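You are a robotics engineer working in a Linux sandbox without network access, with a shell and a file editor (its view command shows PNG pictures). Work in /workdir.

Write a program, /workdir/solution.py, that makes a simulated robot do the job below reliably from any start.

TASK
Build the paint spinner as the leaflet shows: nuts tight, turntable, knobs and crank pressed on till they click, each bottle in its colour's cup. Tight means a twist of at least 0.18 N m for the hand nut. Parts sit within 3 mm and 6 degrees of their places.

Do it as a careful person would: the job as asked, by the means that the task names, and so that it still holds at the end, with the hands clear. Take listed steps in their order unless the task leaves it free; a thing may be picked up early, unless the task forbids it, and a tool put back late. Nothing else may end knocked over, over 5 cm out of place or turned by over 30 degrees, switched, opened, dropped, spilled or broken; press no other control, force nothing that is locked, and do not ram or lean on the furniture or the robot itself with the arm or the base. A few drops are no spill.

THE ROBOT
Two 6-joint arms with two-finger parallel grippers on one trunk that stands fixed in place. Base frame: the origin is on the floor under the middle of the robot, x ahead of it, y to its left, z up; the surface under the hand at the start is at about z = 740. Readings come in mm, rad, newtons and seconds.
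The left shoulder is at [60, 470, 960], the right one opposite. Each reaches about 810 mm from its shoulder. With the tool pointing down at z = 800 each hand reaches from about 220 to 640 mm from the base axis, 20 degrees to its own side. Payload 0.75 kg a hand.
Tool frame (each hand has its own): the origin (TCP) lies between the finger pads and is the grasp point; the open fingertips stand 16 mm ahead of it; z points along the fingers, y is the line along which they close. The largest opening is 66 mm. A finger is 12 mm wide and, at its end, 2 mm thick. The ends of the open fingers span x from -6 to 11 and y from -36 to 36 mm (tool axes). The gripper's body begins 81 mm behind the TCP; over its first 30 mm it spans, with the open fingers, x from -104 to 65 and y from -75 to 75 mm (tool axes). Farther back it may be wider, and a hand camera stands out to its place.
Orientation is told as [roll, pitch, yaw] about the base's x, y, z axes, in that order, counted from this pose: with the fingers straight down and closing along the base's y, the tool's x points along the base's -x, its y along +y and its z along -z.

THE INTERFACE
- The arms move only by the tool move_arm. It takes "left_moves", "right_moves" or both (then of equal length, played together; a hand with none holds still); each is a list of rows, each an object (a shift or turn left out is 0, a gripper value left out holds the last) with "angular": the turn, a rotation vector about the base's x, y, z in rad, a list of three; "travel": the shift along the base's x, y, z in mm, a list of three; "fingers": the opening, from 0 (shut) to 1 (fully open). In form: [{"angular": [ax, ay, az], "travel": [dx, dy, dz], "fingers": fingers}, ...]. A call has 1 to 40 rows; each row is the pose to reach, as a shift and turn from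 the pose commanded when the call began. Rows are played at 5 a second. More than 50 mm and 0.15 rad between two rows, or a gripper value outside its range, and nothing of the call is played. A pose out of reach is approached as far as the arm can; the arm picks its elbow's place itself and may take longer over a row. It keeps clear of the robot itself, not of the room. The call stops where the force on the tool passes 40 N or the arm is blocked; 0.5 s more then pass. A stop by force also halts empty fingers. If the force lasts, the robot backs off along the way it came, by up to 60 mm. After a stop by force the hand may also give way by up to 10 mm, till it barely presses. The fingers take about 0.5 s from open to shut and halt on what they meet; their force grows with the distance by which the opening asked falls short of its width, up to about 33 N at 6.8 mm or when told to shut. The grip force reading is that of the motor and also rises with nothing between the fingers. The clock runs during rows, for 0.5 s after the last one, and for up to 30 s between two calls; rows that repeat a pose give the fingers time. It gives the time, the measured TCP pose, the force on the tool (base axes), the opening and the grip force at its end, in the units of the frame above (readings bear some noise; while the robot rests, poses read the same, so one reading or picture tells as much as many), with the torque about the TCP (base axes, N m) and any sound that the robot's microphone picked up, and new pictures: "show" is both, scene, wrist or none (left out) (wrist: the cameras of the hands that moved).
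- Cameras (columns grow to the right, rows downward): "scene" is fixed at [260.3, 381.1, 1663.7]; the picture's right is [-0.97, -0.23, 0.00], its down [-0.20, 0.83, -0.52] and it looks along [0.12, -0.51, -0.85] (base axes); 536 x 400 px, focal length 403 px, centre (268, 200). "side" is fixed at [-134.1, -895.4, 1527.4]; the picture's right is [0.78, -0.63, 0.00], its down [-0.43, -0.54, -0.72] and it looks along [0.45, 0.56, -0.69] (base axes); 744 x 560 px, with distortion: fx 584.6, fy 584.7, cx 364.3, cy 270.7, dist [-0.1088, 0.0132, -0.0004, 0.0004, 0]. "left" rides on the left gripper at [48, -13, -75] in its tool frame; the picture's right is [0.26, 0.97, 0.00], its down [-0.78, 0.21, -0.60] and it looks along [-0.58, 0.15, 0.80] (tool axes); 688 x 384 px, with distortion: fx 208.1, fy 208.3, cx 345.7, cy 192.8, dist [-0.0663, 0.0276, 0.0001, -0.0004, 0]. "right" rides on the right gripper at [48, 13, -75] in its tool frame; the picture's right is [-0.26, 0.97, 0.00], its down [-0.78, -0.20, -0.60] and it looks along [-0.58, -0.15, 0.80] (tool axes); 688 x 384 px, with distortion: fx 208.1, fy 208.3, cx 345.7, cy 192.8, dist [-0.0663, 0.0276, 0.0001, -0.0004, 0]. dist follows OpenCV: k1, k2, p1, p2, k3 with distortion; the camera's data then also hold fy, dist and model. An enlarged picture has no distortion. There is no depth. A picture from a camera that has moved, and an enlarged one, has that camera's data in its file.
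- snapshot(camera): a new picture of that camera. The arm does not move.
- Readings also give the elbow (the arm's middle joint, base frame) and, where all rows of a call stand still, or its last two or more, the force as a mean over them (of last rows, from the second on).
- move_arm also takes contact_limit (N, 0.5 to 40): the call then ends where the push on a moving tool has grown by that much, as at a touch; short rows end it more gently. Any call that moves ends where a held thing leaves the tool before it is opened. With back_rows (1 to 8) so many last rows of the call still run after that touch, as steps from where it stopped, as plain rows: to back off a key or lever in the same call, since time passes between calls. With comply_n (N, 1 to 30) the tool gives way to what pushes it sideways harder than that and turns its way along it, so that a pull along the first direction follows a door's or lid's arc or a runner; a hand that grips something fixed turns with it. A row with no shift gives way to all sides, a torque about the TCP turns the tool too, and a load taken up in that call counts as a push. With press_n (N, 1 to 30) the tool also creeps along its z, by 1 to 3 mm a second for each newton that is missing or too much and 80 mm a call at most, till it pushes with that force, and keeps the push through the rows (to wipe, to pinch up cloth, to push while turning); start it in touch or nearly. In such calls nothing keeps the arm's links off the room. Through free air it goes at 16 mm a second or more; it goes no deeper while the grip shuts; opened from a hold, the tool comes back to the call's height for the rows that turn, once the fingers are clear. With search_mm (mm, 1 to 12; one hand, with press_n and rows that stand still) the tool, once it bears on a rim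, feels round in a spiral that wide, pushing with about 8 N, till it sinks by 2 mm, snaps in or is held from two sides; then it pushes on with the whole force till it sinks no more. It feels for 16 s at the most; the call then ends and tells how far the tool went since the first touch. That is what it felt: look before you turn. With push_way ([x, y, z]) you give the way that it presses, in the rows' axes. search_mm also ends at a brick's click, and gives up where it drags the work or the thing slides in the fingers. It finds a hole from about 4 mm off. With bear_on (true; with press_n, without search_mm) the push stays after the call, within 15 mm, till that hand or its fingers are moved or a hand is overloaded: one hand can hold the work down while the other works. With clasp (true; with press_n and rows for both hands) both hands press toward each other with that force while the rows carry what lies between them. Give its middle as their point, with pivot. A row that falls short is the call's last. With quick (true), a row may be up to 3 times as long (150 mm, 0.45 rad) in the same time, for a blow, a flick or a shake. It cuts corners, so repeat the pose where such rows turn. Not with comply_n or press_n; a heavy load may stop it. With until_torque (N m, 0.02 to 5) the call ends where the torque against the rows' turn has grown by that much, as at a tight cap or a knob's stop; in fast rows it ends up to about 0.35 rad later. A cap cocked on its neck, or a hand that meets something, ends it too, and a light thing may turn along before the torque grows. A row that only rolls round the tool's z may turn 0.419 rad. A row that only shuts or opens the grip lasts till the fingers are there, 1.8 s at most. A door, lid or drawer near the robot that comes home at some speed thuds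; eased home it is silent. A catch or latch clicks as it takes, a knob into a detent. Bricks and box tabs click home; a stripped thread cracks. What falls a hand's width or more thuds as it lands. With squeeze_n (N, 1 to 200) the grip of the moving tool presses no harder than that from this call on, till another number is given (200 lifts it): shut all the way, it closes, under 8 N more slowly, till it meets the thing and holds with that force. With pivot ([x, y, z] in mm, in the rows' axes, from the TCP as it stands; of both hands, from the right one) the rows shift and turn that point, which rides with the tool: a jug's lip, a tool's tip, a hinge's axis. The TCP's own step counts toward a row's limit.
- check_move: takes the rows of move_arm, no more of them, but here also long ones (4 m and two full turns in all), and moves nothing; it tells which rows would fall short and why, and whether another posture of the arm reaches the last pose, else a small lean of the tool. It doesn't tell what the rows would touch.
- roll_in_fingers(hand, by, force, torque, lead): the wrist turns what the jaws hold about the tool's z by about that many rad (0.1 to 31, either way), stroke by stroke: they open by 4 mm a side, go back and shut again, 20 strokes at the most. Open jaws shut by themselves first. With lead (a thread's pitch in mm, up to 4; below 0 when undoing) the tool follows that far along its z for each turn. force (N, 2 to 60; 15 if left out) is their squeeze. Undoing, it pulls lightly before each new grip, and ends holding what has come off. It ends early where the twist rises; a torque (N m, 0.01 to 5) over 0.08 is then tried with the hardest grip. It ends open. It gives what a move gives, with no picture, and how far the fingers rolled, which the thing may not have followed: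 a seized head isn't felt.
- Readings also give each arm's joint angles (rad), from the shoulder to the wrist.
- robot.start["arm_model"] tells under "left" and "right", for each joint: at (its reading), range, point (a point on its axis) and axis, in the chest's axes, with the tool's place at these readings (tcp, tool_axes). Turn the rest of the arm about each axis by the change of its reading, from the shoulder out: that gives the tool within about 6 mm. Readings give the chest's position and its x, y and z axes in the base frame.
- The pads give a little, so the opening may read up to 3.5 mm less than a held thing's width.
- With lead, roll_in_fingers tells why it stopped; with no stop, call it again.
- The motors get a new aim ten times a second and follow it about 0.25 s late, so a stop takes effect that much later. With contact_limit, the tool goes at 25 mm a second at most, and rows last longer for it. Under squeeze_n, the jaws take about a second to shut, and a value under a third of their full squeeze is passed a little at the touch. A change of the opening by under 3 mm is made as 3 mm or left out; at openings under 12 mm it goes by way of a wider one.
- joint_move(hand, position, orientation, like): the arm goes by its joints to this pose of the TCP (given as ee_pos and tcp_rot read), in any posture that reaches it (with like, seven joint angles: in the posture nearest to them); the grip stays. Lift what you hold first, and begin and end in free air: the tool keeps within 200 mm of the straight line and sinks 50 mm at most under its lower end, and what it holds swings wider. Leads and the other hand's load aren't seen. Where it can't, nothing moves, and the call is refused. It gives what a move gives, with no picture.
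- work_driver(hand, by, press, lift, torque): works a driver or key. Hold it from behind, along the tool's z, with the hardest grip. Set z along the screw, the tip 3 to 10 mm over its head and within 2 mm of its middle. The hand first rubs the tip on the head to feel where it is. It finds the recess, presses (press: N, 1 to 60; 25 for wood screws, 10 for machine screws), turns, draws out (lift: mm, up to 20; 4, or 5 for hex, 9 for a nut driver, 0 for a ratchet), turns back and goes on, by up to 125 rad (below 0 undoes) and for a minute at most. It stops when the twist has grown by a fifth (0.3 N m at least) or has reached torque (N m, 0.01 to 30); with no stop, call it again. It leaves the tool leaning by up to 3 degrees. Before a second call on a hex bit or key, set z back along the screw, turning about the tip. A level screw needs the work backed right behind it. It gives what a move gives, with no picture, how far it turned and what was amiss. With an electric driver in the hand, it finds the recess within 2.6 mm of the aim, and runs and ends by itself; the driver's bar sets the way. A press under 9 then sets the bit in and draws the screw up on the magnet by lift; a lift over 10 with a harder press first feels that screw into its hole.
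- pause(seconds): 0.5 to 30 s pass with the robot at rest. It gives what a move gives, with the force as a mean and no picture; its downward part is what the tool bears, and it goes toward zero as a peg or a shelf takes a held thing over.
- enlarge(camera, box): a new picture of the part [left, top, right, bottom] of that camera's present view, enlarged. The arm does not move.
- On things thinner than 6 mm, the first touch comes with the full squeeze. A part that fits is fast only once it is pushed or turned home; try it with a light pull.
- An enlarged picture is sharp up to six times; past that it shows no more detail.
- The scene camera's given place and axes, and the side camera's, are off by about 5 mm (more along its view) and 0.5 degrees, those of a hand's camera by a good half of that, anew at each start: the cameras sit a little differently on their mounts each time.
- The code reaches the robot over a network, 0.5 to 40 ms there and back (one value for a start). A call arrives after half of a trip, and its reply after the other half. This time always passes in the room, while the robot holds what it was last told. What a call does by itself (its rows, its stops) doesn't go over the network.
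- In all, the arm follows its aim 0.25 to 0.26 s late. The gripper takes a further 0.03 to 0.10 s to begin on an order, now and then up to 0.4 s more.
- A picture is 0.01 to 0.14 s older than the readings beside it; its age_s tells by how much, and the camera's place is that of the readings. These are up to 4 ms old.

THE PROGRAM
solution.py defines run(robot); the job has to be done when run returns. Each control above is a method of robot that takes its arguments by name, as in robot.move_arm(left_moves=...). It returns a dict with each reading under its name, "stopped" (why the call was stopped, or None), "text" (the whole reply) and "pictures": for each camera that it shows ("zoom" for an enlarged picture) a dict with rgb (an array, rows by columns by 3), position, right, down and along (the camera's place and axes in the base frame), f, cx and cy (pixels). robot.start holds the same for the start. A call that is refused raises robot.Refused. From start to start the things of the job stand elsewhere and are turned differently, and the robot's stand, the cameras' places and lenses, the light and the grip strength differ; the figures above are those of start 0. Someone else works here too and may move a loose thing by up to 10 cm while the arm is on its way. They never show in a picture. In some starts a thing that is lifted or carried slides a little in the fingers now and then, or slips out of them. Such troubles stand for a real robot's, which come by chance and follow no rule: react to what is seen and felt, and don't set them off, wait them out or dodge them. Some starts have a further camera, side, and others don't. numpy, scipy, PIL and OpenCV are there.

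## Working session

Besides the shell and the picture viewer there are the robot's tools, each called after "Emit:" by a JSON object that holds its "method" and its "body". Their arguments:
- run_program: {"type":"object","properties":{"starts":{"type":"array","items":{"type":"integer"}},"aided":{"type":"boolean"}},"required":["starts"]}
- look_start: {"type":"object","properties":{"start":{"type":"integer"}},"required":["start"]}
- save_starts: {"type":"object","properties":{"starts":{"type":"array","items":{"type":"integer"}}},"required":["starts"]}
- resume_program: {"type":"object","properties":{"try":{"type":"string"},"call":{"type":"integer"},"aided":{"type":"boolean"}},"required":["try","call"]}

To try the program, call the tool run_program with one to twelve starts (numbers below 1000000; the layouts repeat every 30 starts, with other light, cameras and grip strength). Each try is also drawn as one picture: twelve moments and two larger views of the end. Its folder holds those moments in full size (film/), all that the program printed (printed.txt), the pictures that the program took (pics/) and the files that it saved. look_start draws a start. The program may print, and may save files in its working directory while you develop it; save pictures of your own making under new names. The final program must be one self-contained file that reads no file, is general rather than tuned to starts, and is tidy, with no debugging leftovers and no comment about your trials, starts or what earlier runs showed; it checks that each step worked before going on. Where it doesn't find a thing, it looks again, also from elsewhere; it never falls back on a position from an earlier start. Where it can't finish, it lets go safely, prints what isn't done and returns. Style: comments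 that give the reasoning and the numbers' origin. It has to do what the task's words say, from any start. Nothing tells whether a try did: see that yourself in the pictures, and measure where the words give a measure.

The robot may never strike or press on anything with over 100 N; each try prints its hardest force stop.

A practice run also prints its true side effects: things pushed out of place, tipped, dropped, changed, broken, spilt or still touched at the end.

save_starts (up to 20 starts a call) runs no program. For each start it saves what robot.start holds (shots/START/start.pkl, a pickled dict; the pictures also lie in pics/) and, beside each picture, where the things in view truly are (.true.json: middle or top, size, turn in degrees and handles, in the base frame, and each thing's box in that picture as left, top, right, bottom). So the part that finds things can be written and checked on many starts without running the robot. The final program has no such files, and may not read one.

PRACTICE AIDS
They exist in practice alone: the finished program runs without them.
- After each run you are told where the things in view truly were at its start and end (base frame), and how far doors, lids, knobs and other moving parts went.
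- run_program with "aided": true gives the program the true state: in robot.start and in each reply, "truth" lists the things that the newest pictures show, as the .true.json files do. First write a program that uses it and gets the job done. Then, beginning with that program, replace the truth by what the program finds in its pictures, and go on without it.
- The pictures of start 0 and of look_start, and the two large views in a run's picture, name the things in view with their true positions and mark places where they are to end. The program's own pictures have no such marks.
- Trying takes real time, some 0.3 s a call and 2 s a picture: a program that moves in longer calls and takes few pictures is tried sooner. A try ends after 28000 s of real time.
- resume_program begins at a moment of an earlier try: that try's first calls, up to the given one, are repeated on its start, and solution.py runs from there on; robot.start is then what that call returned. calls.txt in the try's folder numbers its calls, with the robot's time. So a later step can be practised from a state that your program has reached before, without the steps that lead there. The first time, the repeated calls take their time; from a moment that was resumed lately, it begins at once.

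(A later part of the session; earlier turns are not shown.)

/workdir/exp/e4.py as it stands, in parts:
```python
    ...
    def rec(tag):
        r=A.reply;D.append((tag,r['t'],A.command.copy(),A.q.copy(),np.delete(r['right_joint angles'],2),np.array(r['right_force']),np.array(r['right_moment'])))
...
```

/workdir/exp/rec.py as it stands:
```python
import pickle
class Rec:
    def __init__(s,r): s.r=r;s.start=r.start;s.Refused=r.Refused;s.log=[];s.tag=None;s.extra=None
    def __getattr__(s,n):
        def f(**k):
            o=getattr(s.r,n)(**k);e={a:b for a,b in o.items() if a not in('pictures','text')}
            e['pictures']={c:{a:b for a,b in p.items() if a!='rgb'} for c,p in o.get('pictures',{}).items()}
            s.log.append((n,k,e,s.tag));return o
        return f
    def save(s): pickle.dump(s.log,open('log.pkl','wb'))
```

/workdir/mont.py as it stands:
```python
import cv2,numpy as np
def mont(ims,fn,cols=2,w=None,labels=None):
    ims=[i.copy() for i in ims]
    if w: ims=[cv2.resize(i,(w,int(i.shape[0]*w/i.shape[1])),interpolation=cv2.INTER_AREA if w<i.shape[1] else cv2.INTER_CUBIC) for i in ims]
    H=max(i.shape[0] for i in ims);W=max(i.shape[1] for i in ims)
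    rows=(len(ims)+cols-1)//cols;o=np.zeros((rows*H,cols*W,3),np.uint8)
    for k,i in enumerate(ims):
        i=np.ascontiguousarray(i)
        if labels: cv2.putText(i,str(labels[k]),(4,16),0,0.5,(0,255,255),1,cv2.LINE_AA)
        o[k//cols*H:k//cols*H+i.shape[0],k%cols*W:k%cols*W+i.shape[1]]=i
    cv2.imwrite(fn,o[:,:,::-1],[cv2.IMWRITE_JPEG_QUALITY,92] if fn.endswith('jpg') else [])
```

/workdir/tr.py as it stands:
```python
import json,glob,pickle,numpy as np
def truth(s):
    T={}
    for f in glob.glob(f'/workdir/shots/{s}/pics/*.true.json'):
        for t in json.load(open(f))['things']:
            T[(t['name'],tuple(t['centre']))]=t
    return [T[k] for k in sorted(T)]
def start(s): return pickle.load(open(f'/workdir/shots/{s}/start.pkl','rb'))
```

```bash
cd /workdir && python3 -c "import matplotlib; print(matplotlib.__version__)"; cat > exp/h2.py <<'E'
import pickle,numpy as np,sys
np.set_printoptions(precision=1,suppress=True,linewidth=200,formatter={'float':'{:6.1f}'.format})
D=pickle.load(open(sys.argv[1],'rb'))
q0=None
for tag,t,c,q,qj,F,Mo in D:
    if tag=='sync': q0=c.copy()
    if sys.argv[2] in tag or 'sync' in tag: print('%-16s'%tag,'c',(c-q0)*1e3,'q',(qj-q0)*1e3,'lag',(c-qj)*1e3,'ik-j',(q-qj)*1e3)
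E
python3 exp/h2.py runs/008_start0/D.pkl mid | head -112
```

```text
sync             c [   0.0    0.0    0.0    0.0    0.0    0.0] q [   2.0    3.4    2.7   -3.0   -0.7    3.0] lag [  -2.0   -3.4   -2.7    3.0    0.7   -3.0] ik-j [  -0.4   -0.5    0.4    1.3   -0.4    0.3]
syncwait         c [   0.0    0.0    0.0    0.0    0.0    0.0] q [   2.0    5.4    2.7   -3.0    1.3    3.0] lag [  -2.0   -5.4   -2.7    3.0   -1.3   -3.0] ik-j [  -0.4   -1.1    0.3    0.9    0.2    0.4]
mid sweep        c [   1.0    2.5    1.5    1.0    1.0    1.0] q [   2.0    5.4    3.7   -3.0    1.3    3.0] lag [  -1.0   -2.9   -2.2    4.0   -0.3   -2.0] ik-j [  -0.8   -1.7    2.7    0.8   -1.6    0.1]
mid sweep        c [   2.0    5.0    3.0    2.0    2.0    2.0] q [   2.0   10.4    5.7    3.0    1.3   -0.0] lag [   0.0   -5.4   -2.7   -1.0    0.7    2.0] ik-j [   0.0   -0.6    0.3    0.6   -0.6    0.6]
mid sweep        c [   3.0    7.5    4.5    3.0    3.0    3.0] q [   2.0   12.4    5.7    3.0    1.3   -0.0] lag [   1.0   -4.9   -1.2    0.0    1.7    3.0] ik-j [  -0.1   -1.0    1.8    0.2   -0.8    0.6]
mid sweep        c [   4.0   10.0    6.0    4.0    4.0    4.0] q [   2.0   12.4    5.7    3.0    2.3   -0.0] lag [   2.0   -2.4    0.3    1.0    1.7    4.0] ik-j [  -0.0   -1.2    2.4    0.2   -2.2    0.7]
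mid sweep        c [   5.0   12.5    7.5    5.0    5.0    5.0] q [   2.0   12.4    9.7    3.0    2.3   -0.0] lag [   3.0    0.1   -2.2    2.0    2.7    5.0] ik-j [  -0.2   -0.0    0.2   -0.2   -1.2    0.7]
mid sweep        c [   6.0   15.0    9.0    6.0    6.0    6.0] q [   3.0   17.4   10.7    3.0    8.3    2.0] lag [   3.0   -2.4   -1.7    3.0   -2.3    4.0] ik-j [   0.8   -0.0    1.2    0.6   -2.0    0.4]
mid sweep        c [   7.0   17.5   10.5    7.0    7.0    7.0] q [   7.0   19.4   10.7    3.0    9.3    5.0] lag [   0.0   -1.9   -0.2    4.0   -2.3    2.0] ik-j [   0.2   -0.3    0.8    0.4   -1.4    0.9]
mid sweep        c [   8.0   20.0   12.0    8.0    8.0    8.0] q [   7.0   22.4   10.7    3.0    9.3    5.0] lag [   1.0   -2.4    1.3    5.0   -1.3    3.0] ik-j [   0.6   -0.5    1.0    0.2   -2.5    1.4]
mid sweep        c [   9.0   22.5   13.5    9.0    9.0    9.0] q [   9.0   22.4   16.7    9.0    8.3    5.0] lag [   0.0    0.1   -3.2    0.0    0.7    4.0] ik-j [   0.4    0.8   -0.9   -0.9   -0.3    1.3]
mid sweep        c [  10.0   25.0   15.0   10.0   10.0   10.0] q [   9.0   24.4   19.7   10.0    8.3    3.0] lag [   1.0    0.6   -4.7    0.0    1.7    7.0] ik-j [  -0.4    0.9   -1.0    1.8   -0.9   -1.0]
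mid sweep        c [  11.0   27.5   16.5   11.0   11.0   11.0] q [  10.0   26.4   19.7   10.0    8.3   14.0] lag [   1.0    1.1   -3.2    1.0    2.7   -3.0] ik-j [   0.0    0.5    0.3    2.0    0.1   -1.6]
mid sweep        c [  12.0   30.0   18.0   12.0   12.0   12.0] q [  12.0   28.4   23.7   10.0    8.3   14.0] lag [   0.0    1.6   -5.7    2.0    3.7   -2.0] ik-j [  -1.4   -1.9    1.1    1.8   -1.3   -0.9]
mid sweep        c [  13.0   32.5   19.5   13.0   13.0   13.0] q [  16.0   36.4   23.7   10.0   15.3   17.0] lag [  -3.0   -3.9   -4.2    3.0   -2.3   -4.0] ik-j [  -1.3   -0.5    1.6    1.6   -2.3    0.3]
mid sweep        c [  14.0   35.0   21.0   14.0   14.0   14.0] q [  16.0   36.4   23.7   10.0   15.3   17.0] lag [  -2.0   -1.4   -2.7    4.0   -1.3   -3.0] ik-j [  -1.0   -0.6    2.1    1.6   -2.7    0.6]
mid sweep        c [  15.0   37.5   22.5   15.0   15.0   15.0] q [  16.0   40.4   23.7   10.0   15.3   17.0] lag [  -1.0   -2.9   -1.2    5.0   -0.3   -2.0] ik-j [  -0.8    0.6    0.9    2.1   -0.6    0.7]
mid sweep        c [  16.0   40.0   24.0   16.0   16.0   16.0] q [  19.0   42.4   23.7   17.0   15.3   17.0] lag [  -3.0   -2.4    0.3   -1.0    0.7   -1.0] ik-j [  -0.3   -0.9    1.7    1.0   -2.5    1.9]
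mid sweep wait   c [  16.0   40.0   24.0   16.0   16.0   16.0] q [  19.0   43.4   23.7   17.0   15.3   17.0] lag [  -3.0   -3.4    0.3   -1.0    0.7   -1.0] ik-j [  -0.4   -0.6    1.1    0.8   -1.3    1.9]
mid sweep wait   c [  16.0   40.0   24.0   16.0   16.0   16.0] q [  19.0   43.4   23.7   17.0   15.3   17.0] lag [  -3.0   -3.4    0.3   -1.0    0.7   -1.0] ik-j [  -0.4   -0.6    1.1    0.8   -1.3    1.9]
mid sweep        c [  15.0   37.5   22.5   15.0   15.0   15.0] q [  19.0   43.4   24.7   17.0   16.3   17.0] lag [  -4.0   -5.9   -2.2   -2.0   -1.3   -2.0] ik-j [  -0.3   -0.7    0.1    0.6   -0.1    2.0]
mid sweep        c [  14.0   35.0   21.0   14.0   14.0   14.0] q [  19.0   43.4   24.7   17.0   16.3   17.0] lag [  -5.0   -8.4   -3.7   -3.0   -2.3   -3.0] ik-j [  -0.3   -0.7    0.1    0.6   -0.1    2.0]
mid sweep        c [  13.0   32.5   19.5   13.0   13.0   13.0] q [  16.0   43.4   24.7   17.0   16.3   15.0] lag [  -3.0  -10.9   -5.2   -4.0   -3.3   -2.0] ik-j [   0.2   -0.8    0.6    0.4   -0.5    1.7]
mid sweep        c [  12.0   30.0   18.0   12.0   12.0   12.0] q [  16.0   43.4   23.7   10.0   15.3   17.0] lag [  -4.0  -13.4   -5.7    2.0   -3.3   -5.0] ik-j [   0.2    0.4    0.9    0.9   -2.4    0.2]
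mid sweep        c [  11.0   27.5   16.5   11.0   11.0   11.0] q [  16.0   43.4   24.7   10.0   15.3   17.0] lag [  -5.0  -15.9   -8.2    1.0   -4.3   -6.0] ik-j [  -0.0    0.3   -0.1    0.9   -2.5   -0.0]
mid sweep        c [  10.0   25.0   15.0   10.0   10.0   10.0] q [  14.0   43.4   21.7   10.0   16.3   14.0] lag [  -4.0  -18.4   -6.7    0.0   -6.3   -4.0] ik-j [  -1.2   -0.4    0.8    0.8   -2.6   -0.2]
mid sweep        c [   9.0   22.5   13.5    9.0    9.0    9.0] q [  10.0   43.4   21.7   10.0   13.3   12.0] lag [  -1.0  -20.9   -8.2   -1.0   -4.3   -3.0] ik-j [  -0.1   -0.3    0.6    1.7   -0.4   -1.5]
mid sweep        c [   8.0   20.0   12.0    8.0    8.0    8.0] q [  10.0   43.4   21.7   10.0   13.3   12.0] lag [  -2.0  -23.4   -9.7   -2.0   -5.3   -4.0] ik-j [  -0.4   -0.4    0.7    1.7   -0.4   -1.7]
mid sweep        c [   7.0   17.5   10.5    7.0    7.0    7.0] q [   7.0   43.4   21.7   10.0    9.3    9.0] lag [   0.0  -25.9  -11.2   -3.0   -2.3   -2.0] ik-j [   1.1   -0.3    0.4   -1.3   -0.4    0.8]
mid sweep        c [   6.0   15.0    9.0    6.0    6.0    6.0] q [   5.0   43.4   21.7    3.0    9.3    9.0] lag [   1.0  -28.4  -12.7    3.0   -3.3   -3.0] ik-j [   0.5   -0.9    0.4    0.1   -0.3    0.5]
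mid sweep        c [   5.0   12.5    7.5    5.0    5.0    5.0] q [   3.0   43.4   16.7    3.0    9.3    7.0] lag [   2.0  -30.9   -9.2    2.0   -4.3   -2.0] ik-j [   0.6   -0.5    0.9    1.4   -1.0   -1.9]
mid sweep        c [   4.0   10.0    6.0    4.0    4.0    4.0] q [   3.0   38.4   16.7    3.0    6.3    5.0] lag [   1.0  -28.4  -10.7    1.0   -2.3   -1.0] ik-j [  -0.1    1.2    0.0    2.4   -2.9   -1.1]
mid sweep        c [   3.0    7.5    4.5    3.0    3.0    3.0] q [   3.0   38.4   14.7    3.0    4.3    3.0] lag [   0.0  -30.9  -10.2    0.0   -1.3    0.0] ik-j [  -1.4   -0.1    0.4    2.6   -0.9   -0.5]
mid sweep        c [   2.0    5.0    3.0    2.0    2.0    2.0] q [   3.0   38.4   12.7    3.0    4.3    3.0] lag [  -1.0  -33.4   -9.7   -1.0   -2.3   -1.0] ik-j [  -0.2    0.3    0.7    0.5    0.2    1.5]
mid sweep        c [   1.0    2.5    1.5    1.0    1.0    1.0] q [   3.0   35.4   10.7   -2.0    4.3    7.0] lag [  -2.0  -32.9   -9.2    3.0   -3.3   -6.0] ik-j [   0.0   -0.0   -0.0    0.7    0.8   -0.3]
mid sweep        c [   0.0    0.0    0.0    0.0    0.0    0.0] q [   3.0   35.4   10.7   -2.0    4.3    7.0] lag [  -3.0  -35.4  -10.7    2.0   -4.3   -7.0] ik-j [  -0.2   -0.1    0.1    0.7    0.7   -0.6]
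mid sweep        c [  -1.0   -2.5   -1.5   -1.0   -1.0   -1.0] q [   3.0   31.4    9.7   -2.0    4.3    7.0] lag [  -4.0  -33.9  -11.2    1.0   -5.3   -8.0] ik-j [   0.1    0.7   -1.3    0.2    1.3   -0.0]
mid sweep        c [  -2.0   -5.0   -3.0   -2.0   -2.0   -2.0] q [  -2.0   29.4    7.7   -2.0    2.3   -0.0] lag [   0.0  -34.4  -10.7    0.0   -4.3   -2.0] ik-j [   1.0    0.4   -0.5   -0.5    0.6    1.1]
mid sweep        c [  -3.0   -7.5   -4.5   -3.0   -3.0   -3.0] q [  -2.0   28.4    7.7   -2.0    1.3   -2.0] lag [  -1.0  -35.9  -12.2   -1.0   -4.3   -1.0] ik-j [   0.6    0.2   -1.1   -0.2    0.5    1.6]
mid sweep        c [  -4.0  -10.0   -6.0   -4.0   -4.0   -4.0] q [  -5.0   24.4    5.7   -2.0    1.3   -5.0] lag [   1.0  -34.4  -11.7   -2.0   -5.3    1.0] ik-j [  -0.1    0.2   -0.0    0.3   -0.5    0.6]
mid sweep        c [  -5.0  -12.5   -7.5   -5.0   -5.0   -5.0] q [  -5.0   22.4    3.7   -7.0    1.3   -4.0] lag [   0.0  -34.9  -11.2    2.0   -6.3   -1.0] ik-j [  -1.0   -0.4    0.5    0.4   -2.1   -1.2]
mid sweep        c [  -6.0  -15.0   -9.0   -6.0   -6.0   -6.0] q [  -5.0   19.4    2.7   -5.0   -0.7   -4.0] lag [  -1.0  -34.4  -11.7   -1.0   -5.3   -2.0] ik-j [   0.5    0.0   -0.2   -1.9   -0.8    2.3]
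mid sweep        c [  -7.0  -17.5  -10.5   -7.0   -7.0   -7.0] q [  -5.0   17.4    0.7   -5.0   -2.7   -5.0] lag [  -2.0  -34.9  -11.2   -2.0   -4.3   -2.0] ik-j [  -0.5   -0.8   -0.0   -1.1   -1.2   -0.0]
mid sweep        c [  -8.0  -20.0  -12.0   -8.0   -8.0   -8.0] q [  -5.0   12.4   -1.3  -10.0   -2.7   -5.0] lag [  -3.0  -32.4  -10.7    2.0   -5.3   -3.0] ik-j [  -1.5    0.2    0.1   -0.9   -0.8    1.0]
mid sweep        c [  -9.0  -22.5  -13.5   -9.0   -9.0   -9.0] q [  -7.0    8.4   -1.3  -10.0   -7.7   -7.0] lag [  -2.0  -30.9  -12.2    1.0   -1.3   -2.0] ik-j [   1.0    0.6    0.6   -1.2    0.3    1.6]
mid sweep        c [ -10.0  -25.0  -15.0  -10.0  -10.0  -10.0] q [  -7.0    5.4   -4.3  -10.0   -7.7   -9.0] lag [  -3.0  -30.4  -10.7   -0.0   -2.3   -1.0] ik-j [   0.1   -0.2    1.8   -0.2   -1.1    1.3]
mid sweep        c [ -11.0  -27.5  -16.5  -11.0  -11.0  -11.0] q [  -7.0    5.4   -4.3  -10.0   -7.7   -9.0] lag [  -4.0  -32.9  -12.2   -1.0   -3.3   -2.0] ik-j [  -0.2   -1.6    2.1   -1.1   -2.2    0.4]
mid sweep        c [ -12.0  -30.0  -18.0  -12.0  -12.0  -12.0] q [  -9.0    1.4   -6.3  -10.0   -9.7  -11.0] lag [  -3.0  -31.4  -11.7   -2.0   -2.3   -1.0] ik-j [   0.7   -0.3    1.2   -0.1   -1.6    1.0]
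mid sweep wait   c [ -12.0  -30.0  -18.0  -12.0  -12.0  -12.0] q [  -9.0    1.4   -6.3  -10.0   -9.7  -11.0] lag [  -3.0  -31.4  -11.7   -2.0   -2.3   -1.0] ik-j [   0.7   -0.4    1.0   -0.1   -1.3    1.0]
mid sweep wait   c [ -12.0  -30.0  -18.0  -12.0  -12.0  -12.0] q [  -9.0    1.4   -6.3  -10.0   -9.7  -11.0] lag [  -3.0  -31.4  -11.7   -2.0   -2.3   -1.0] ik-j [   0.2   -0.5    1.2   -0.1   -1.3    0.4]
mid sweep        c [ -11.0  -27.5  -16.5  -11.0  -11.0  -11.0] q [  -9.0    0.4   -6.3  -10.0  -12.7  -12.0] lag [  -2.0  -27.9  -10.2   -1.0    1.7    1.0] ik-j [  -0.9    0.0    0.0    0.3    0.3    1.2]
mid sweep        c [ -10.0  -25.0  -15.0  -10.0  -10.0  -10.0] q [ -10.0    0.4   -6.3  -10.0   -9.7  -12.0] lag [   0.0  -25.4   -8.7   -0.0   -0.3    2.0] ik-j [  -0.2   -0.6    0.2    0.2   -1.2   -1.1]
mid sweep        c [  -9.0  -22.5  -13.5   -9.0   -9.0   -9.0] q [ -10.0    0.4   -6.3  -10.0   -7.7  -12.0] lag [   1.0  -22.9   -7.2    1.0   -1.3    3.0] ik-j [   0.3   -0.3   -0.3   -0.1   -1.0   -0.5]
mid sweep        c [  -8.0  -20.0  -12.0   -8.0   -8.0   -8.0] q [  -7.0    0.4   -6.3  -10.0   -7.7  -11.0] lag [  -1.0  -20.4   -5.7    2.0   -0.3    3.0] ik-j [  -0.3   -1.4    0.1   -0.1   -0.3    0.9]
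mid sweep        c [  -7.0  -17.5  -10.5   -7.0   -7.0   -7.0] q [  -7.0    0.4   -6.3  -10.0   -2.7  -11.0] lag [   0.0  -17.9   -4.2    3.0   -4.3    4.0] ik-j [  -0.4    0.5   -1.4    0.2    0.4    0.6]
mid sweep        c [  -6.0  -15.0   -9.0   -6.0   -6.0   -6.0] q [  -5.0    0.4   -4.3  -10.0   -4.7   -9.0] lag [  -1.0  -15.4   -4.7    4.0   -1.3    3.0] ik-j [  -0.2   -0.3   -0.6    0.2    0.3    0.8]
mid sweep        c [  -5.0  -12.5   -7.5   -5.0   -5.0   -5.0] q [  -5.0    0.4   -4.3  -10.0   -4.7   -2.0] lag [   0.0  -12.9   -3.2    5.0   -0.3   -3.0] ik-j [   0.3   -0.9    0.3   -0.9   -0.9    2.8]
mid sweep        c [  -4.0  -10.0   -6.0   -4.0   -4.0   -4.0] q [  -4.0    0.4   -3.3   -9.0   -4.7    2.0] lag [   0.0  -10.4   -2.7    5.0    0.7   -6.0] ik-j [   1.0   -1.3    1.9    0.0   -1.0   -1.3]
mid sweep        c [  -3.0   -7.5   -4.5   -3.0   -3.0   -3.0] q [  -4.0    0.4   -1.3   -3.0   -4.7   -0.0] lag [   1.0   -7.9   -3.2    0.0    1.7   -3.0] ik-j [   1.6   -0.9    2.0   -0.8   -0.9    1.1]
mid sweep        c [  -2.0   -5.0   -3.0   -2.0   -2.0   -2.0] q [  -4.0    0.4    3.7   -2.0   -5.7   -0.0] lag [   2.0   -5.4   -6.7    0.0    3.7   -2.0] ik-j [   0.6    0.1    0.7    0.1   -1.4   -1.6]
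mid sweep        c [  -1.0   -2.5   -1.5   -1.0   -1.0   -1.0] q [  -0.0    0.4    3.7   -2.0   -0.7    2.0] lag [  -1.0   -2.9   -5.2    1.0   -0.3   -3.0] ik-j [  -0.4   -1.7    2.7   -0.5   -1.7   -0.3]
mid sweep        c [   0.0    0.0    0.0    0.0    0.0    0.0] q [  -0.0    3.4    3.7   -2.0    1.3    2.0] lag [   0.0   -3.4   -3.7    2.0   -1.3   -2.0] ik-j [  -0.1   -1.2    1.8   -1.0   -2.2    0.1]
mid sweep        c [   1.0    2.5    1.5    1.0    1.0    1.0] q [   2.0   10.4    3.7   -2.0    2.3    3.0] lag [  -1.0   -7.9   -2.2    3.0   -1.3   -2.0] ik-j [  -0.4   -0.5    1.8    0.2   -1.7    0.3]
mid sweep        c [   2.0    5.0    3.0    2.0    2.0    2.0] q [   2.0   10.4    3.7   -2.0    2.3    3.0] lag [   0.0   -5.4   -0.7    4.0   -0.3   -1.0] ik-j [  -0.2    0.4    1.3   -0.1   -0.2    0.7]
mid sweep        c [   3.0    7.5    4.5    3.0    3.0    3.0] q [   2.0   10.4    3.7    3.0    6.3   -0.0] lag [   1.0   -2.9    0.8    0.0   -3.3    3.0] ik-j [   0.4    0.3    1.1    0.0   -0.4    1.2]
mid sweep        c [   4.0   10.0    6.0    4.0    4.0    4.0] q [   2.0   12.4    7.7    5.0    6.3   -0.0] lag [   2.0   -2.4   -1.7   -1.0   -2.3    4.0] ik-j [   0.0    0.2    0.0   -0.3   -1.1    0.2]
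mid sweep        c [   5.0   12.5    7.5    5.0    5.0    5.0] q [   2.0   15.4    7.7    5.0    6.3   -0.0] lag [   3.0   -2.9   -0.2    0.0   -1.3    5.0] ik-j [   0.1   -0.2    1.1   -0.6   -1.7    0.4]
mid sweep        c [   6.0   15.0    9.0    6.0    6.0    6.0] q [   3.0   15.4    9.7    5.0    6.3    2.0] lag [   3.0   -0.4   -0.7    1.0   -0.3    4.0] ik-j [   1.5   -0.2    1.0   -0.8   -1.6    0.9]
mid sweep        c [   7.0   17.5   10.5    7.0    7.0    7.0] q [   3.0   15.4   14.7    5.0    6.3    2.0] lag [   4.0    2.1   -4.2    2.0    0.7    5.0] ik-j [   0.8    0.8   -1.3    0.8   -0.2   -0.4]
mid sweep        c [   8.0   20.0   12.0    8.0    8.0    8.0] q [   7.0   17.4   14.7    5.0    6.3    5.0] lag [   1.0    2.6   -2.7    3.0    1.7    3.0] ik-j [  -1.3   -0.1    0.6    0.8   -2.2   -1.6]
mid sweep        c [   9.0   22.5   13.5    9.0    9.0    9.0] q [   9.0   22.4   14.7    5.0   11.3    7.0] lag [   0.0    0.1   -1.2    4.0   -2.3    2.0] ik-j [  -0.2    0.6   -0.5   -0.3   -0.9    0.1]
mid sweep        c [  10.0   25.0   15.0   10.0   10.0   10.0] q [  12.0   24.4   14.7    5.0   11.3   10.0] lag [  -2.0    0.6    0.3    5.0   -1.3    0.0] ik-j [   1.1   -0.4    0.1   -0.5    1.5    1.4]
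mid sweep wait   c [  10.0   25.0   15.0   10.0   10.0   10.0] q [  12.0   24.4   14.7    5.0   11.3   10.0] lag [  -2.0    0.6    0.3    5.0   -1.3    0.0] ik-j [   1.1   -0.2    0.3   -0.5    1.2    1.4]
mid sweep wait   c [  10.0   25.0   15.0   10.0   10.0   10.0] q [  12.0   24.4   14.7    5.0   11.3   10.0] lag [  -2.0    0.6    0.3    5.0   -1.3    0.0] ik-j [   1.1   -0.2    0.3   -0.5    1.2    1.4]
mid jump         c [   2.0  -15.0   -5.0    2.0   -2.0    0.0] q [   9.0   21.4    2.7   -2.0    6.3    9.0] lag [  -7.0  -36.4   -7.7    4.0   -8.3   -9.0] ik-j [   0.5   -1.3    0.8    1.2   -1.9    0.9]
mid jump wait    c [   2.0  -15.0   -5.0    2.0   -2.0    0.0] q [   5.0   19.4    2.7   -2.0    4.3    5.0] lag [  -3.0  -34.4   -7.7    4.0   -6.3   -5.0] ik-j [   0.9    0.5   -0.7    1.2    0.9    1.3]
mid jump wait    c [   2.0  -15.0   -5.0    2.0   -2.0    0.0] q [   5.0   19.4    2.7   -2.0    4.3    5.0] lag [  -3.0  -34.4   -7.7    4.0   -6.3   -5.0] ik-j [   0.9    0.5   -0.7    1.2    0.9    1.3]
mid jump wait    c [   2.0  -15.0   -5.0    2.0   -2.0    0.0] q [   5.0   19.4    2.7   -2.0    4.3    5.0] lag [  -3.0  -34.4   -7.7    4.0   -6.3   -5.0] ik-j [   0.9    0.5   -0.7    1.2    0.9    1.3]
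mid jump         c [  10.0   25.0   15.0   10.0   10.0   10.0] q [  10.0   21.4   12.7    5.0   11.3    5.0] lag [   0.0    3.6    2.3    5.0   -1.3    5.0] ik-j [   0.6   -0.3    1.0    0.1   -2.4    1.6]
mid jump wait    c [  10.0   25.0   15.0   10.0   10.0   10.0] q [  12.0   21.4   14.7    5.0   11.3    7.0] lag [  -2.0    3.6    0.3    5.0   -1.3    3.0] ik-j [  -1.3    0.3   -0.3    2.1   -1.6   -1.0]
mid jump wait    c [  10.0   25.0   15.0   10.0   10.0   10.0] q [  12.0   21.4   14.7    5.0   11.3    7.0] lag [  -2.0    3.6    0.3    5.0   -1.3    3.0] ik-j [  -1.3    0.3   -0.3    2.1   -1.6   -1.0]
mid jump wait    c [  10.0   25.0   15.0   10.0   10.0   10.0] q [  12.0   21.4   14.7    5.0   11.3    7.0] lag [  -2.0    3.6    0.3    5.0   -1.3    3.0] ik-j [  -1.3    0.3   -0.3    2.1   -1.6   -1.0]
mid jump         c [  -0.4  -27.0  -11.0   -0.4   -5.6   -3.0] q [   5.0   10.4   -4.3    0.0    4.3    3.0] lag [  -5.4  -37.4   -6.7   -0.4   -9.9   -6.0] ik-j [  -0.3   -0.3    0.2    1.3   -2.2   -0.8]
mid jump wait    c [  -0.4  -27.0  -11.0   -0.4   -5.6   -3.0] q [   3.0   10.4   -6.3    0.0    4.3    2.0] lag [  -3.4  -37.4   -4.7   -0.4   -9.9   -5.0] ik-j [   0.3   -0.6    0.8    1.4   -1.4   -1.2]
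mid jump wait    c [  -0.4  -27.0  -11.0   -0.4   -5.6   -3.0] q [   3.0   10.4   -6.3    0.0    4.3    2.0] lag [  -3.4  -37.4   -4.7   -0.4   -9.9   -5.0] ik-j [   0.3   -0.6    0.8    1.4   -1.4   -1.2]
mid jump wait    c [  -0.4  -27.0  -11.0   -0.4   -5.6   -3.0] q [   3.0   10.4   -6.3    0.0    4.3    2.0] lag [  -3.4  -37.4   -4.7   -0.4   -9.9   -5.0] ik-j [   0.3   -0.6    0.8    1.4   -1.4   -1.2]
mid jump         c [  10.0   25.0   15.0   10.0   10.0   10.0] q [   3.0   28.4    9.7    7.0    9.3    7.0] lag [   7.0   -3.4    5.3    3.0    0.7    3.0] ik-j [   1.5   -1.6    1.5   -0.9   -1.5    2.2]
mid jump wait    c [  10.0   25.0   15.0   10.0   10.0   10.0] q [   5.0   31.4   10.7    7.0   11.3    9.0] lag [   5.0   -6.4    4.3    3.0   -1.3    1.0] ik-j [  -0.1   -0.3    1.1    0.7   -2.3   -0.0]
mid jump wait    c [  10.0   25.0   15.0   10.0   10.0   10.0] q [   5.0   31.4   10.7    7.0   11.3    9.0] lag [   5.0   -6.4    4.3    3.0   -1.3    1.0] ik-j [  -0.0   -0.6    1.5    0.7   -2.4    0.0]
mid jump wait    c [  10.0   25.0   15.0   10.0   10.0   10.0] q [   5.0   31.4   10.7    7.0   11.3    9.0] lag [   5.0   -6.4    4.3    3.0   -1.3    1.0] ik-j [  -0.0   -0.6    1.5    0.7   -2.4    0.0]
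mid z -2         c [  10.0   90.9   75.2   10.7 -116.1    8.5] q [  10.0   90.4   77.7    9.0 -112.7   12.0] lag [   0.0    0.5   -2.5    1.7   -3.4   -3.4] ik-j [   0.2    1.4    0.0   -1.0    0.1    1.3]
mid z wait       c [  10.0   90.9   75.2   10.7 -116.1    8.5] q [  10.0   90.4   77.7    9.0 -112.7   12.0] lag [   0.0    0.5   -2.5    1.7   -3.4   -3.4] ik-j [   0.2    1.4    0.0   -1.0    0.1    1.3]
mid z 2          c [  10.0   25.0   15.0   10.0   10.0   10.0] q [  10.0   61.4   26.7    9.0    6.3   14.0] lag [   0.0  -36.4  -11.7    1.0    3.7   -4.0] ik-j [   0.8   -0.5   -0.1   -0.6   -0.7    0.8]
mid z wait       c [  10.0   25.0   15.0   10.0   10.0   10.0] q [  10.0   61.4   24.7    9.0    8.3   14.0] lag [   0.0  -36.4   -9.7    1.0    1.7   -4.0] ik-j [   0.7   -0.8    0.3   -0.7   -0.9    0.7]
mid z -5         c [  10.0  171.4  118.2   11.6 -239.5    6.9] q [  10.0  174.4  115.7    9.0 -234.7   12.0] lag [   0.0   -3.0    2.5    2.6   -4.8   -5.1] ik-j [   0.1   -0.9    2.2    0.0   -1.9    1.7]
mid z wait       c [  10.0  171.4  118.2   11.6 -239.5    6.9] q [  10.0  174.4  117.7    9.0 -236.7   12.0] lag [   0.0   -3.0    0.5    2.6   -2.8   -5.1] ik-j [   0.3   -0.8    2.3    0.1   -2.0    1.9]
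mid z 5          c [  10.0   25.0   15.0   10.0   10.0   10.0] q [  12.0   59.4   23.7    9.0    9.3   14.0] lag [  -2.0  -34.4   -8.7    1.0    0.7   -4.0] ik-j [  -0.2    0.2    0.9    1.5   -1.2   -1.0]
mid z wait       c [  10.0   25.0   15.0   10.0   10.0   10.0] q [  12.0   59.4   23.7    9.0   11.3   14.0] lag [  -2.0  -34.4   -8.7    1.0   -1.3   -4.0] ik-j [  -0.2   -0.2    0.6    1.5   -2.6   -1.0]
mid z -10        c [  10.0  171.4  118.2   11.6 -239.5    6.9] q [  12.0  178.4  106.7    9.0 -229.7   12.0] lag [  -2.0   -7.0   11.5    2.6   -9.8   -5.1] ik-j [  -0.6   -0.1    0.9    1.0    0.7    0.5]
mid z wait       c [  10.0  171.4  118.2   11.6 -239.5    6.9] q [  12.0  178.4  110.7    9.0 -232.7   12.0] lag [  -2.0   -7.0    7.5    2.6   -6.8   -5.1] ik-j [  -0.9    0.1   -0.3    1.0    0.8    0.3]
mid z 10         c [  10.0   25.0   15.0   10.0   10.0   10.0] q [  12.0   56.4   30.7    9.0    6.3   14.0] lag [  -2.0  -31.4  -15.7    1.0    3.7   -4.0] ik-j [  -0.7   -0.6    1.1    1.5   -1.7   -1.5]
mid z wait       c [  10.0   25.0   15.0   10.0   10.0   10.0] q [  12.0   56.4   28.7    9.0    8.3   14.0] lag [  -2.0  -31.4  -13.7    1.0    1.7   -4.0] ik-j [  -1.0    0.0    0.4    1.5   -1.5   -1.8]
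mid z -20        c [  10.0  171.4  118.2   11.6 -239.5    6.9] q [   9.0  172.4  113.7    9.0 -229.7    9.0] lag [   1.0   -1.0    4.5    2.6   -9.8   -2.1] ik-j [   0.2    0.2   -0.4   -0.5    0.6    2.2]
mid z wait       c [  10.0  171.4  118.2   11.6 -239.5    6.9] q [   9.0  174.4  115.7    9.0 -234.7    9.0] lag [   1.0   -3.0    2.5    2.6   -4.8   -2.1] ik-j [  -0.2   -0.9    2.2   -0.2   -1.8    1.6]
mid z 20         c [  10.0   25.0   15.0   10.0   10.0   10.0] q [   9.0   61.4   30.7    9.0    1.3   12.0] lag [   1.0  -36.4  -15.7    1.0    8.7   -2.0] ik-j [  -0.1    0.1   -0.9    0.4   -0.5    0.5]
mid z wait       c [  10.0   25.0   15.0   10.0   10.0   10.0] q [   9.0   61.4   30.7    9.0    4.3   12.0] lag [   1.0  -36.4  -15.7    1.0    5.7   -2.0] ik-j [   0.2   -1.4   -1.0    0.3   -0.9    0.8]
mid z -40        c [  10.0  171.4  118.2   11.6 -239.5    6.9] q [  16.0  176.4  110.7    9.0 -229.7   15.0] lag [  -6.0   -5.0    7.5    2.6   -9.8   -8.1] ik-j [   0.6   -0.1    1.1    0.1   -1.5    3.2]
mid z wait       c [  10.0  171.4  118.2   11.6 -239.5    6.9] q [  17.0  179.4  112.7    9.0 -234.7   17.0] lag [  -7.0   -8.0    5.5    2.6   -4.8  -10.1] ik-j [   0.5    0.7    0.8    0.2   -2.0    2.0]
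mid z 40         c [  10.0   25.0   15.0   10.0   10.0   10.0] q [  17.0   57.4   33.7   10.0   -2.7   17.0] lag [  -7.0  -32.4  -18.7   -0.0   12.7   -7.0] ik-j [   0.8    1.7    0.2    0.1   -0.2    0.1]
mid z wait       c [  10.0   25.0   15.0   10.0   10.0   10.0] q [  17.0   57.4   28.7   10.0    6.3   17.0] lag [  -7.0  -32.4  -13.7   -0.0    3.7   -7.0] ik-j [   0.2   -1.1    0.8   -0.0   -1.9   -0.5]
sync             c [   0.0    0.0    0.0    0.0    0.0    0.0] q [   2.0   35.4   10.7    3.0    4.3    3.0] lag [  -2.0  -35.4  -10.7   -3.0   -4.3   -3.0] ik-j [  -1.1    0.4    0.9    1.1   -0.1    1.4]
resync           c [   0.0    0.0    0.0    0.0    0.0    0.0] q [   2.0   35.4   10.7    3.0    4.3    3.0] lag [  -2.0  -35.4  -10.7   -3.0   -4.3   -3.0] ik-j [  -1.1    0.4    0.9    1.1   -0.1    1.4]Traceback (most recent call last):
  File "<string>", line 1, in <module>
    import matplotlib; print(matplotlib.__version__)
    ^^^^^^^^^^^^^^^^^
ModuleNotFoundError: No module named 'matplotlib'
```

```bash
cd /workdir && cat > exp/h3.py <<'E'
import pickle,numpy as np,sys
np.set_printoptions(precision=1,suppress=True,linewidth=200,formatter={'float':'{:6.1f}'.format})
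for s in(0,4):
    D=pickle.load(open(f'runs/008_start{s}/D.pkl','rb'))
    for nm in('mid','far'):
        S=np.array([(c-qj)*1e3 for tag,t,c,q,qj,F,Mo in D if tag==nm+' sweep']);F=np.array([d[5] for d in D if d[0]==nm+' sweep'])
        print(s,nm,'up  ',np.r_[S[6:16],S[-8:]].mean(0),np.r_[S[6:16],S[-8:]].std(0),F[6:16].mean(0));print(s,nm,'down',S[33:44].mean(0),S[33:44].std(0),F[33:44].mean(0))
        if nm=='far' or s==4:
            for tag,t,c,q,qj,F,Mo in D:
                if tag.startswith(nm+' z') and 'wait' not in tag: a=(tag,(c-qj)*1e3)
                if tag==nm+' z wait': print('   %-10s'%a[0],a[1],(c-qj)*1e3,F)
D=pickle.load(open(f'runs/008_start0/D.pkl','rb'))
Q=np.array([d[4] for d in D])
for j in range(6):
    print(j,max((abs(np.exp(2j*np.pi*np.unique(Q[:,j])/st).mean()),st) for st in np.arange(0.00125,0.0045,0.0000005)),len(np.unique(Q[:,j])))
E
python3 exp/h3.py
```

```text
0 mid up   [   0.4   -0.8   -1.8    2.1   -0.3    1.5] [   1.9    1.9    2.0    2.1    1.9    3.2] [  -0.1   -0.4    1.3]
0 mid down [  -1.6  -33.4  -11.5   -0.4   -4.0   -1.4] [   1.5    1.8    0.6    1.4    1.5    1.0] [   0.1    0.4   -1.8]
0 far up   [   2.6   -7.3   -5.7    1.7    0.5    4.0] [   1.0    1.9    3.0    2.1    3.2    1.7] [  -1.8   -0.7    0.6]
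0 far down [  -1.1  -51.0   -1.0   -2.6   -9.8    3.3] [   1.4    2.6    3.0    2.2    3.5    2.1] [   1.5    1.2   -1.3]
   far z -2   [  -0.5   -7.6    1.4    5.1   -5.7   -1.9] [  -0.5   -7.6    1.4    5.1   -5.7   -1.9] [   1.6    1.0    2.2]
   far z 2    [  -0.5  -47.3  -16.9    2.2    2.3    2.7] [  -0.5  -47.3  -16.9    2.2    2.3    2.7] [   0.1    0.0   -2.1]
   far z -5   [  -0.5   -6.1   -2.1    6.7   -5.6   -3.0] [  -0.5   -6.1   -2.1    6.7   -3.6   -3.0] [   1.4    1.1    1.4]
   far z 5    [  -0.5  -49.3   -9.9    2.2   -2.7    2.7] [  -0.5  -49.3   -9.9    2.2   -2.7    2.7] [  -0.2    0.0   -2.6]
   far z -10  [  -0.5   -8.1    6.9    6.7  -12.6   -5.0] [  -0.5   -8.1    6.9    6.7  -12.6   -5.0] [   1.9    1.0    1.5]
   far z 10   [  -0.5  -49.3  -10.9    0.2    1.3    6.7] [  -0.5  -47.3  -10.9    0.2   -0.7    4.7] [   0.7    0.4   -2.3]
   far z -20  [  -0.5  -15.1   13.9    6.7  -12.6   -3.0] [  -0.5  -15.1   11.9    4.7  -10.6   -3.0] [   1.2    0.1    1.1]
   far z 20   [  -1.5  -45.3  -17.9    3.2    6.3   -2.3] [  -1.5  -45.3  -16.9    3.2    2.3   -2.3] [  -0.4    0.2   -2.9]
   far z -40  [  -1.5    2.9  -11.1    4.7   -5.6   -1.0] [  -1.5    0.9  -12.1    4.7   -2.6    0.0] [   1.3    1.0    1.4]
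   far z 40   [  -3.5  -45.3  -28.9    3.2   18.3   -2.3] [  -3.5  -45.3  -24.9    3.2   13.3   -2.3] [  -0.5   -0.6   -1.1]
4 mid up   [   2.2   -0.7   -1.2    1.7    2.5    1.5] [   1.3    1.7    1.8    1.7    1.8    3.3] [   0.4    0.0    1.1]
4 mid down [  -2.7  -33.5  -10.4    0.5   -7.3   -4.5] [   1.2    2.6    2.3    1.4    2.2    1.3] [   0.3    0.1   -1.7]
   mid z -2   [   1.0   -1.5   -0.5    1.7   -3.4   -0.4] [   1.0   -1.5   -0.5    1.7   -3.4   -0.4] [   1.5   -0.2    0.1]
   mid z 2    [   1.0  -34.4  -15.7    1.0    5.7    1.0] [   1.0  -34.4  -15.7    1.0    3.7    1.0] [  -0.1   -0.4   -3.0]
   mid z -5   [   1.0   -0.0   -1.5    2.6   -4.8   -2.1] [   1.0   -0.0   -1.5    2.6   -4.8   -2.1] [   0.4   -0.3    1.5]
   mid z 5    [   1.0  -36.4  -11.7    1.0    3.7    1.0] [   1.0  -36.4   -9.7    1.0    1.7    1.0] [  -0.1   -1.3   -2.6]
   mid z -10  [   1.0   -1.0    2.5    2.6   -6.8   -2.1] [   1.0   -1.0    2.5    2.6   -6.8   -2.1] [   1.2    0.1    2.4]
   mid z 10   [   1.0  -31.4  -15.7    1.0    1.7    1.0] [   1.0  -31.4  -13.7    1.0    0.7    1.0] [   0.0    0.2   -2.6]
   mid z -20  [   1.0    7.0   -1.5    2.6  -11.8   -0.1] [   1.0    7.0   -2.5    2.6   -8.8   -0.1] [   1.3    0.9    2.0]
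   mid z 20   [   3.0  -34.4  -16.7    1.0    8.7    3.0] [   3.0  -34.4  -13.7    1.0    3.7    3.0] [  -0.9   -0.4   -2.5]
   mid z -40  [   3.0   -7.0   11.5    2.6   -9.8   -0.1] [   3.0   -8.0    7.5    2.6   -4.8    1.9] [   1.3    0.2    1.8]
   mid z 40   [   5.0  -29.4  -27.7    1.0   15.7    5.0] [   5.0  -27.4  -25.7    1.0   10.7    5.0] [   0.4    1.1   -3.2]
4 far up   [   2.6   -6.0   -7.2    2.0    0.8    3.4] [   1.0    3.9    3.2    2.3    4.4    3.0] [  -1.8   -0.7    0.8]
4 far down [  -3.3  -52.9   -1.3    0.1  -10.0    0.8] [   1.1    2.7    3.1    2.4    2.6    2.2] [   1.7    1.1   -1.3]
   far z -2   [  -0.5   -5.6   -1.6    6.1   -0.7   -2.9] [  -0.5   -5.6   -1.6    6.1   -0.7   -2.9] [   1.3    0.8    1.6]
   far z 2    [  -0.5  -47.3  -16.9    2.2    4.3   -0.3] [  -0.5  -47.3  -16.9    2.2    4.3   -0.3] [  -0.9   -0.6   -2.4]
   far z -5   [  -0.5   -9.1    9.9    1.7  -12.6   -3.0] [  -0.5   -9.1    9.9    1.7  -12.6   -3.0] [   1.8    1.0    1.0]
   far z 5    [  -0.5  -45.3  -17.9   -1.8    2.3    1.7] [  -0.5  -45.3  -17.9   -1.8    2.3    1.7] [  -1.8   -0.4   -1.9]
   far z -10  [  -0.5   -8.1    4.9    2.7   -9.6   -5.0] [  -0.5   -8.1    4.9    2.7   -7.6   -5.0] [   1.8    1.5    1.6]
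   far z 10   [  -0.5  -49.3  -17.9   -1.8    6.3   -0.3] [  -0.5  -47.3  -17.9   -1.8    4.3   -0.3] [   0.0    0.4   -2.1]
   far z -20  [  -0.5   -8.1    4.9    1.7  -10.6   -3.0] [  -0.5   -8.1    2.9    1.7   -7.6   -3.0] [   1.9    1.0    1.5]
   far z 20   [  -0.5  -47.3  -10.9   -1.8   -0.7    4.7] [  -0.5  -45.3   -9.9   -1.8   -2.7    2.7] [   1.0   -0.2   -2.1]
   far z -40  [  -0.5  -18.1   20.9    1.7  -17.6   -1.0] [  -0.5  -20.1   20.9    1.7  -12.6   -1.0] [   1.5    0.2    1.2]
   far z 40   [  -0.5  -64.3    6.1   -1.8   -0.7    1.7] [  -0.5  -64.3    8.1   -1.8   -3.7    1.7] [  -1.4   -0.4   -1.5]
0 (np.float64(0.5393382911741754), np.float64(0.0023615000000001473)) 32
1 (np.float64(0.5331008481033733), np.float64(0.002341000000000145)) 61
2 (np.float64(0.5802226226166876), np.float64(0.002342000000000145)) 62
3 (np.float64(0.532394853846176), np.float64(0.002348000000000146)) 29
4 (np.float64(0.5497545443692463), np.float64(0.0017455000000000658)) 43
5 (np.float64(0.5420039990201462), np.float64(0.0017435000000000655)) 35
```

```bash
cd /workdir
python3 - <<'E'
import cv2,sys
sys.path.insert(0,'/workdir')
from mont import mont
from tr import start
ims=[];lab=[]
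for s in range(0,30,1):
    if s%3==2: continue
    p=start(s)['pictures'];ims.append(p['right' if s%2 else 'left']['rgb']);lab.append(s)
mont(ims,'/workdir/v/a.jpg',4,440,lab)
E
```

```text
(no output)
```

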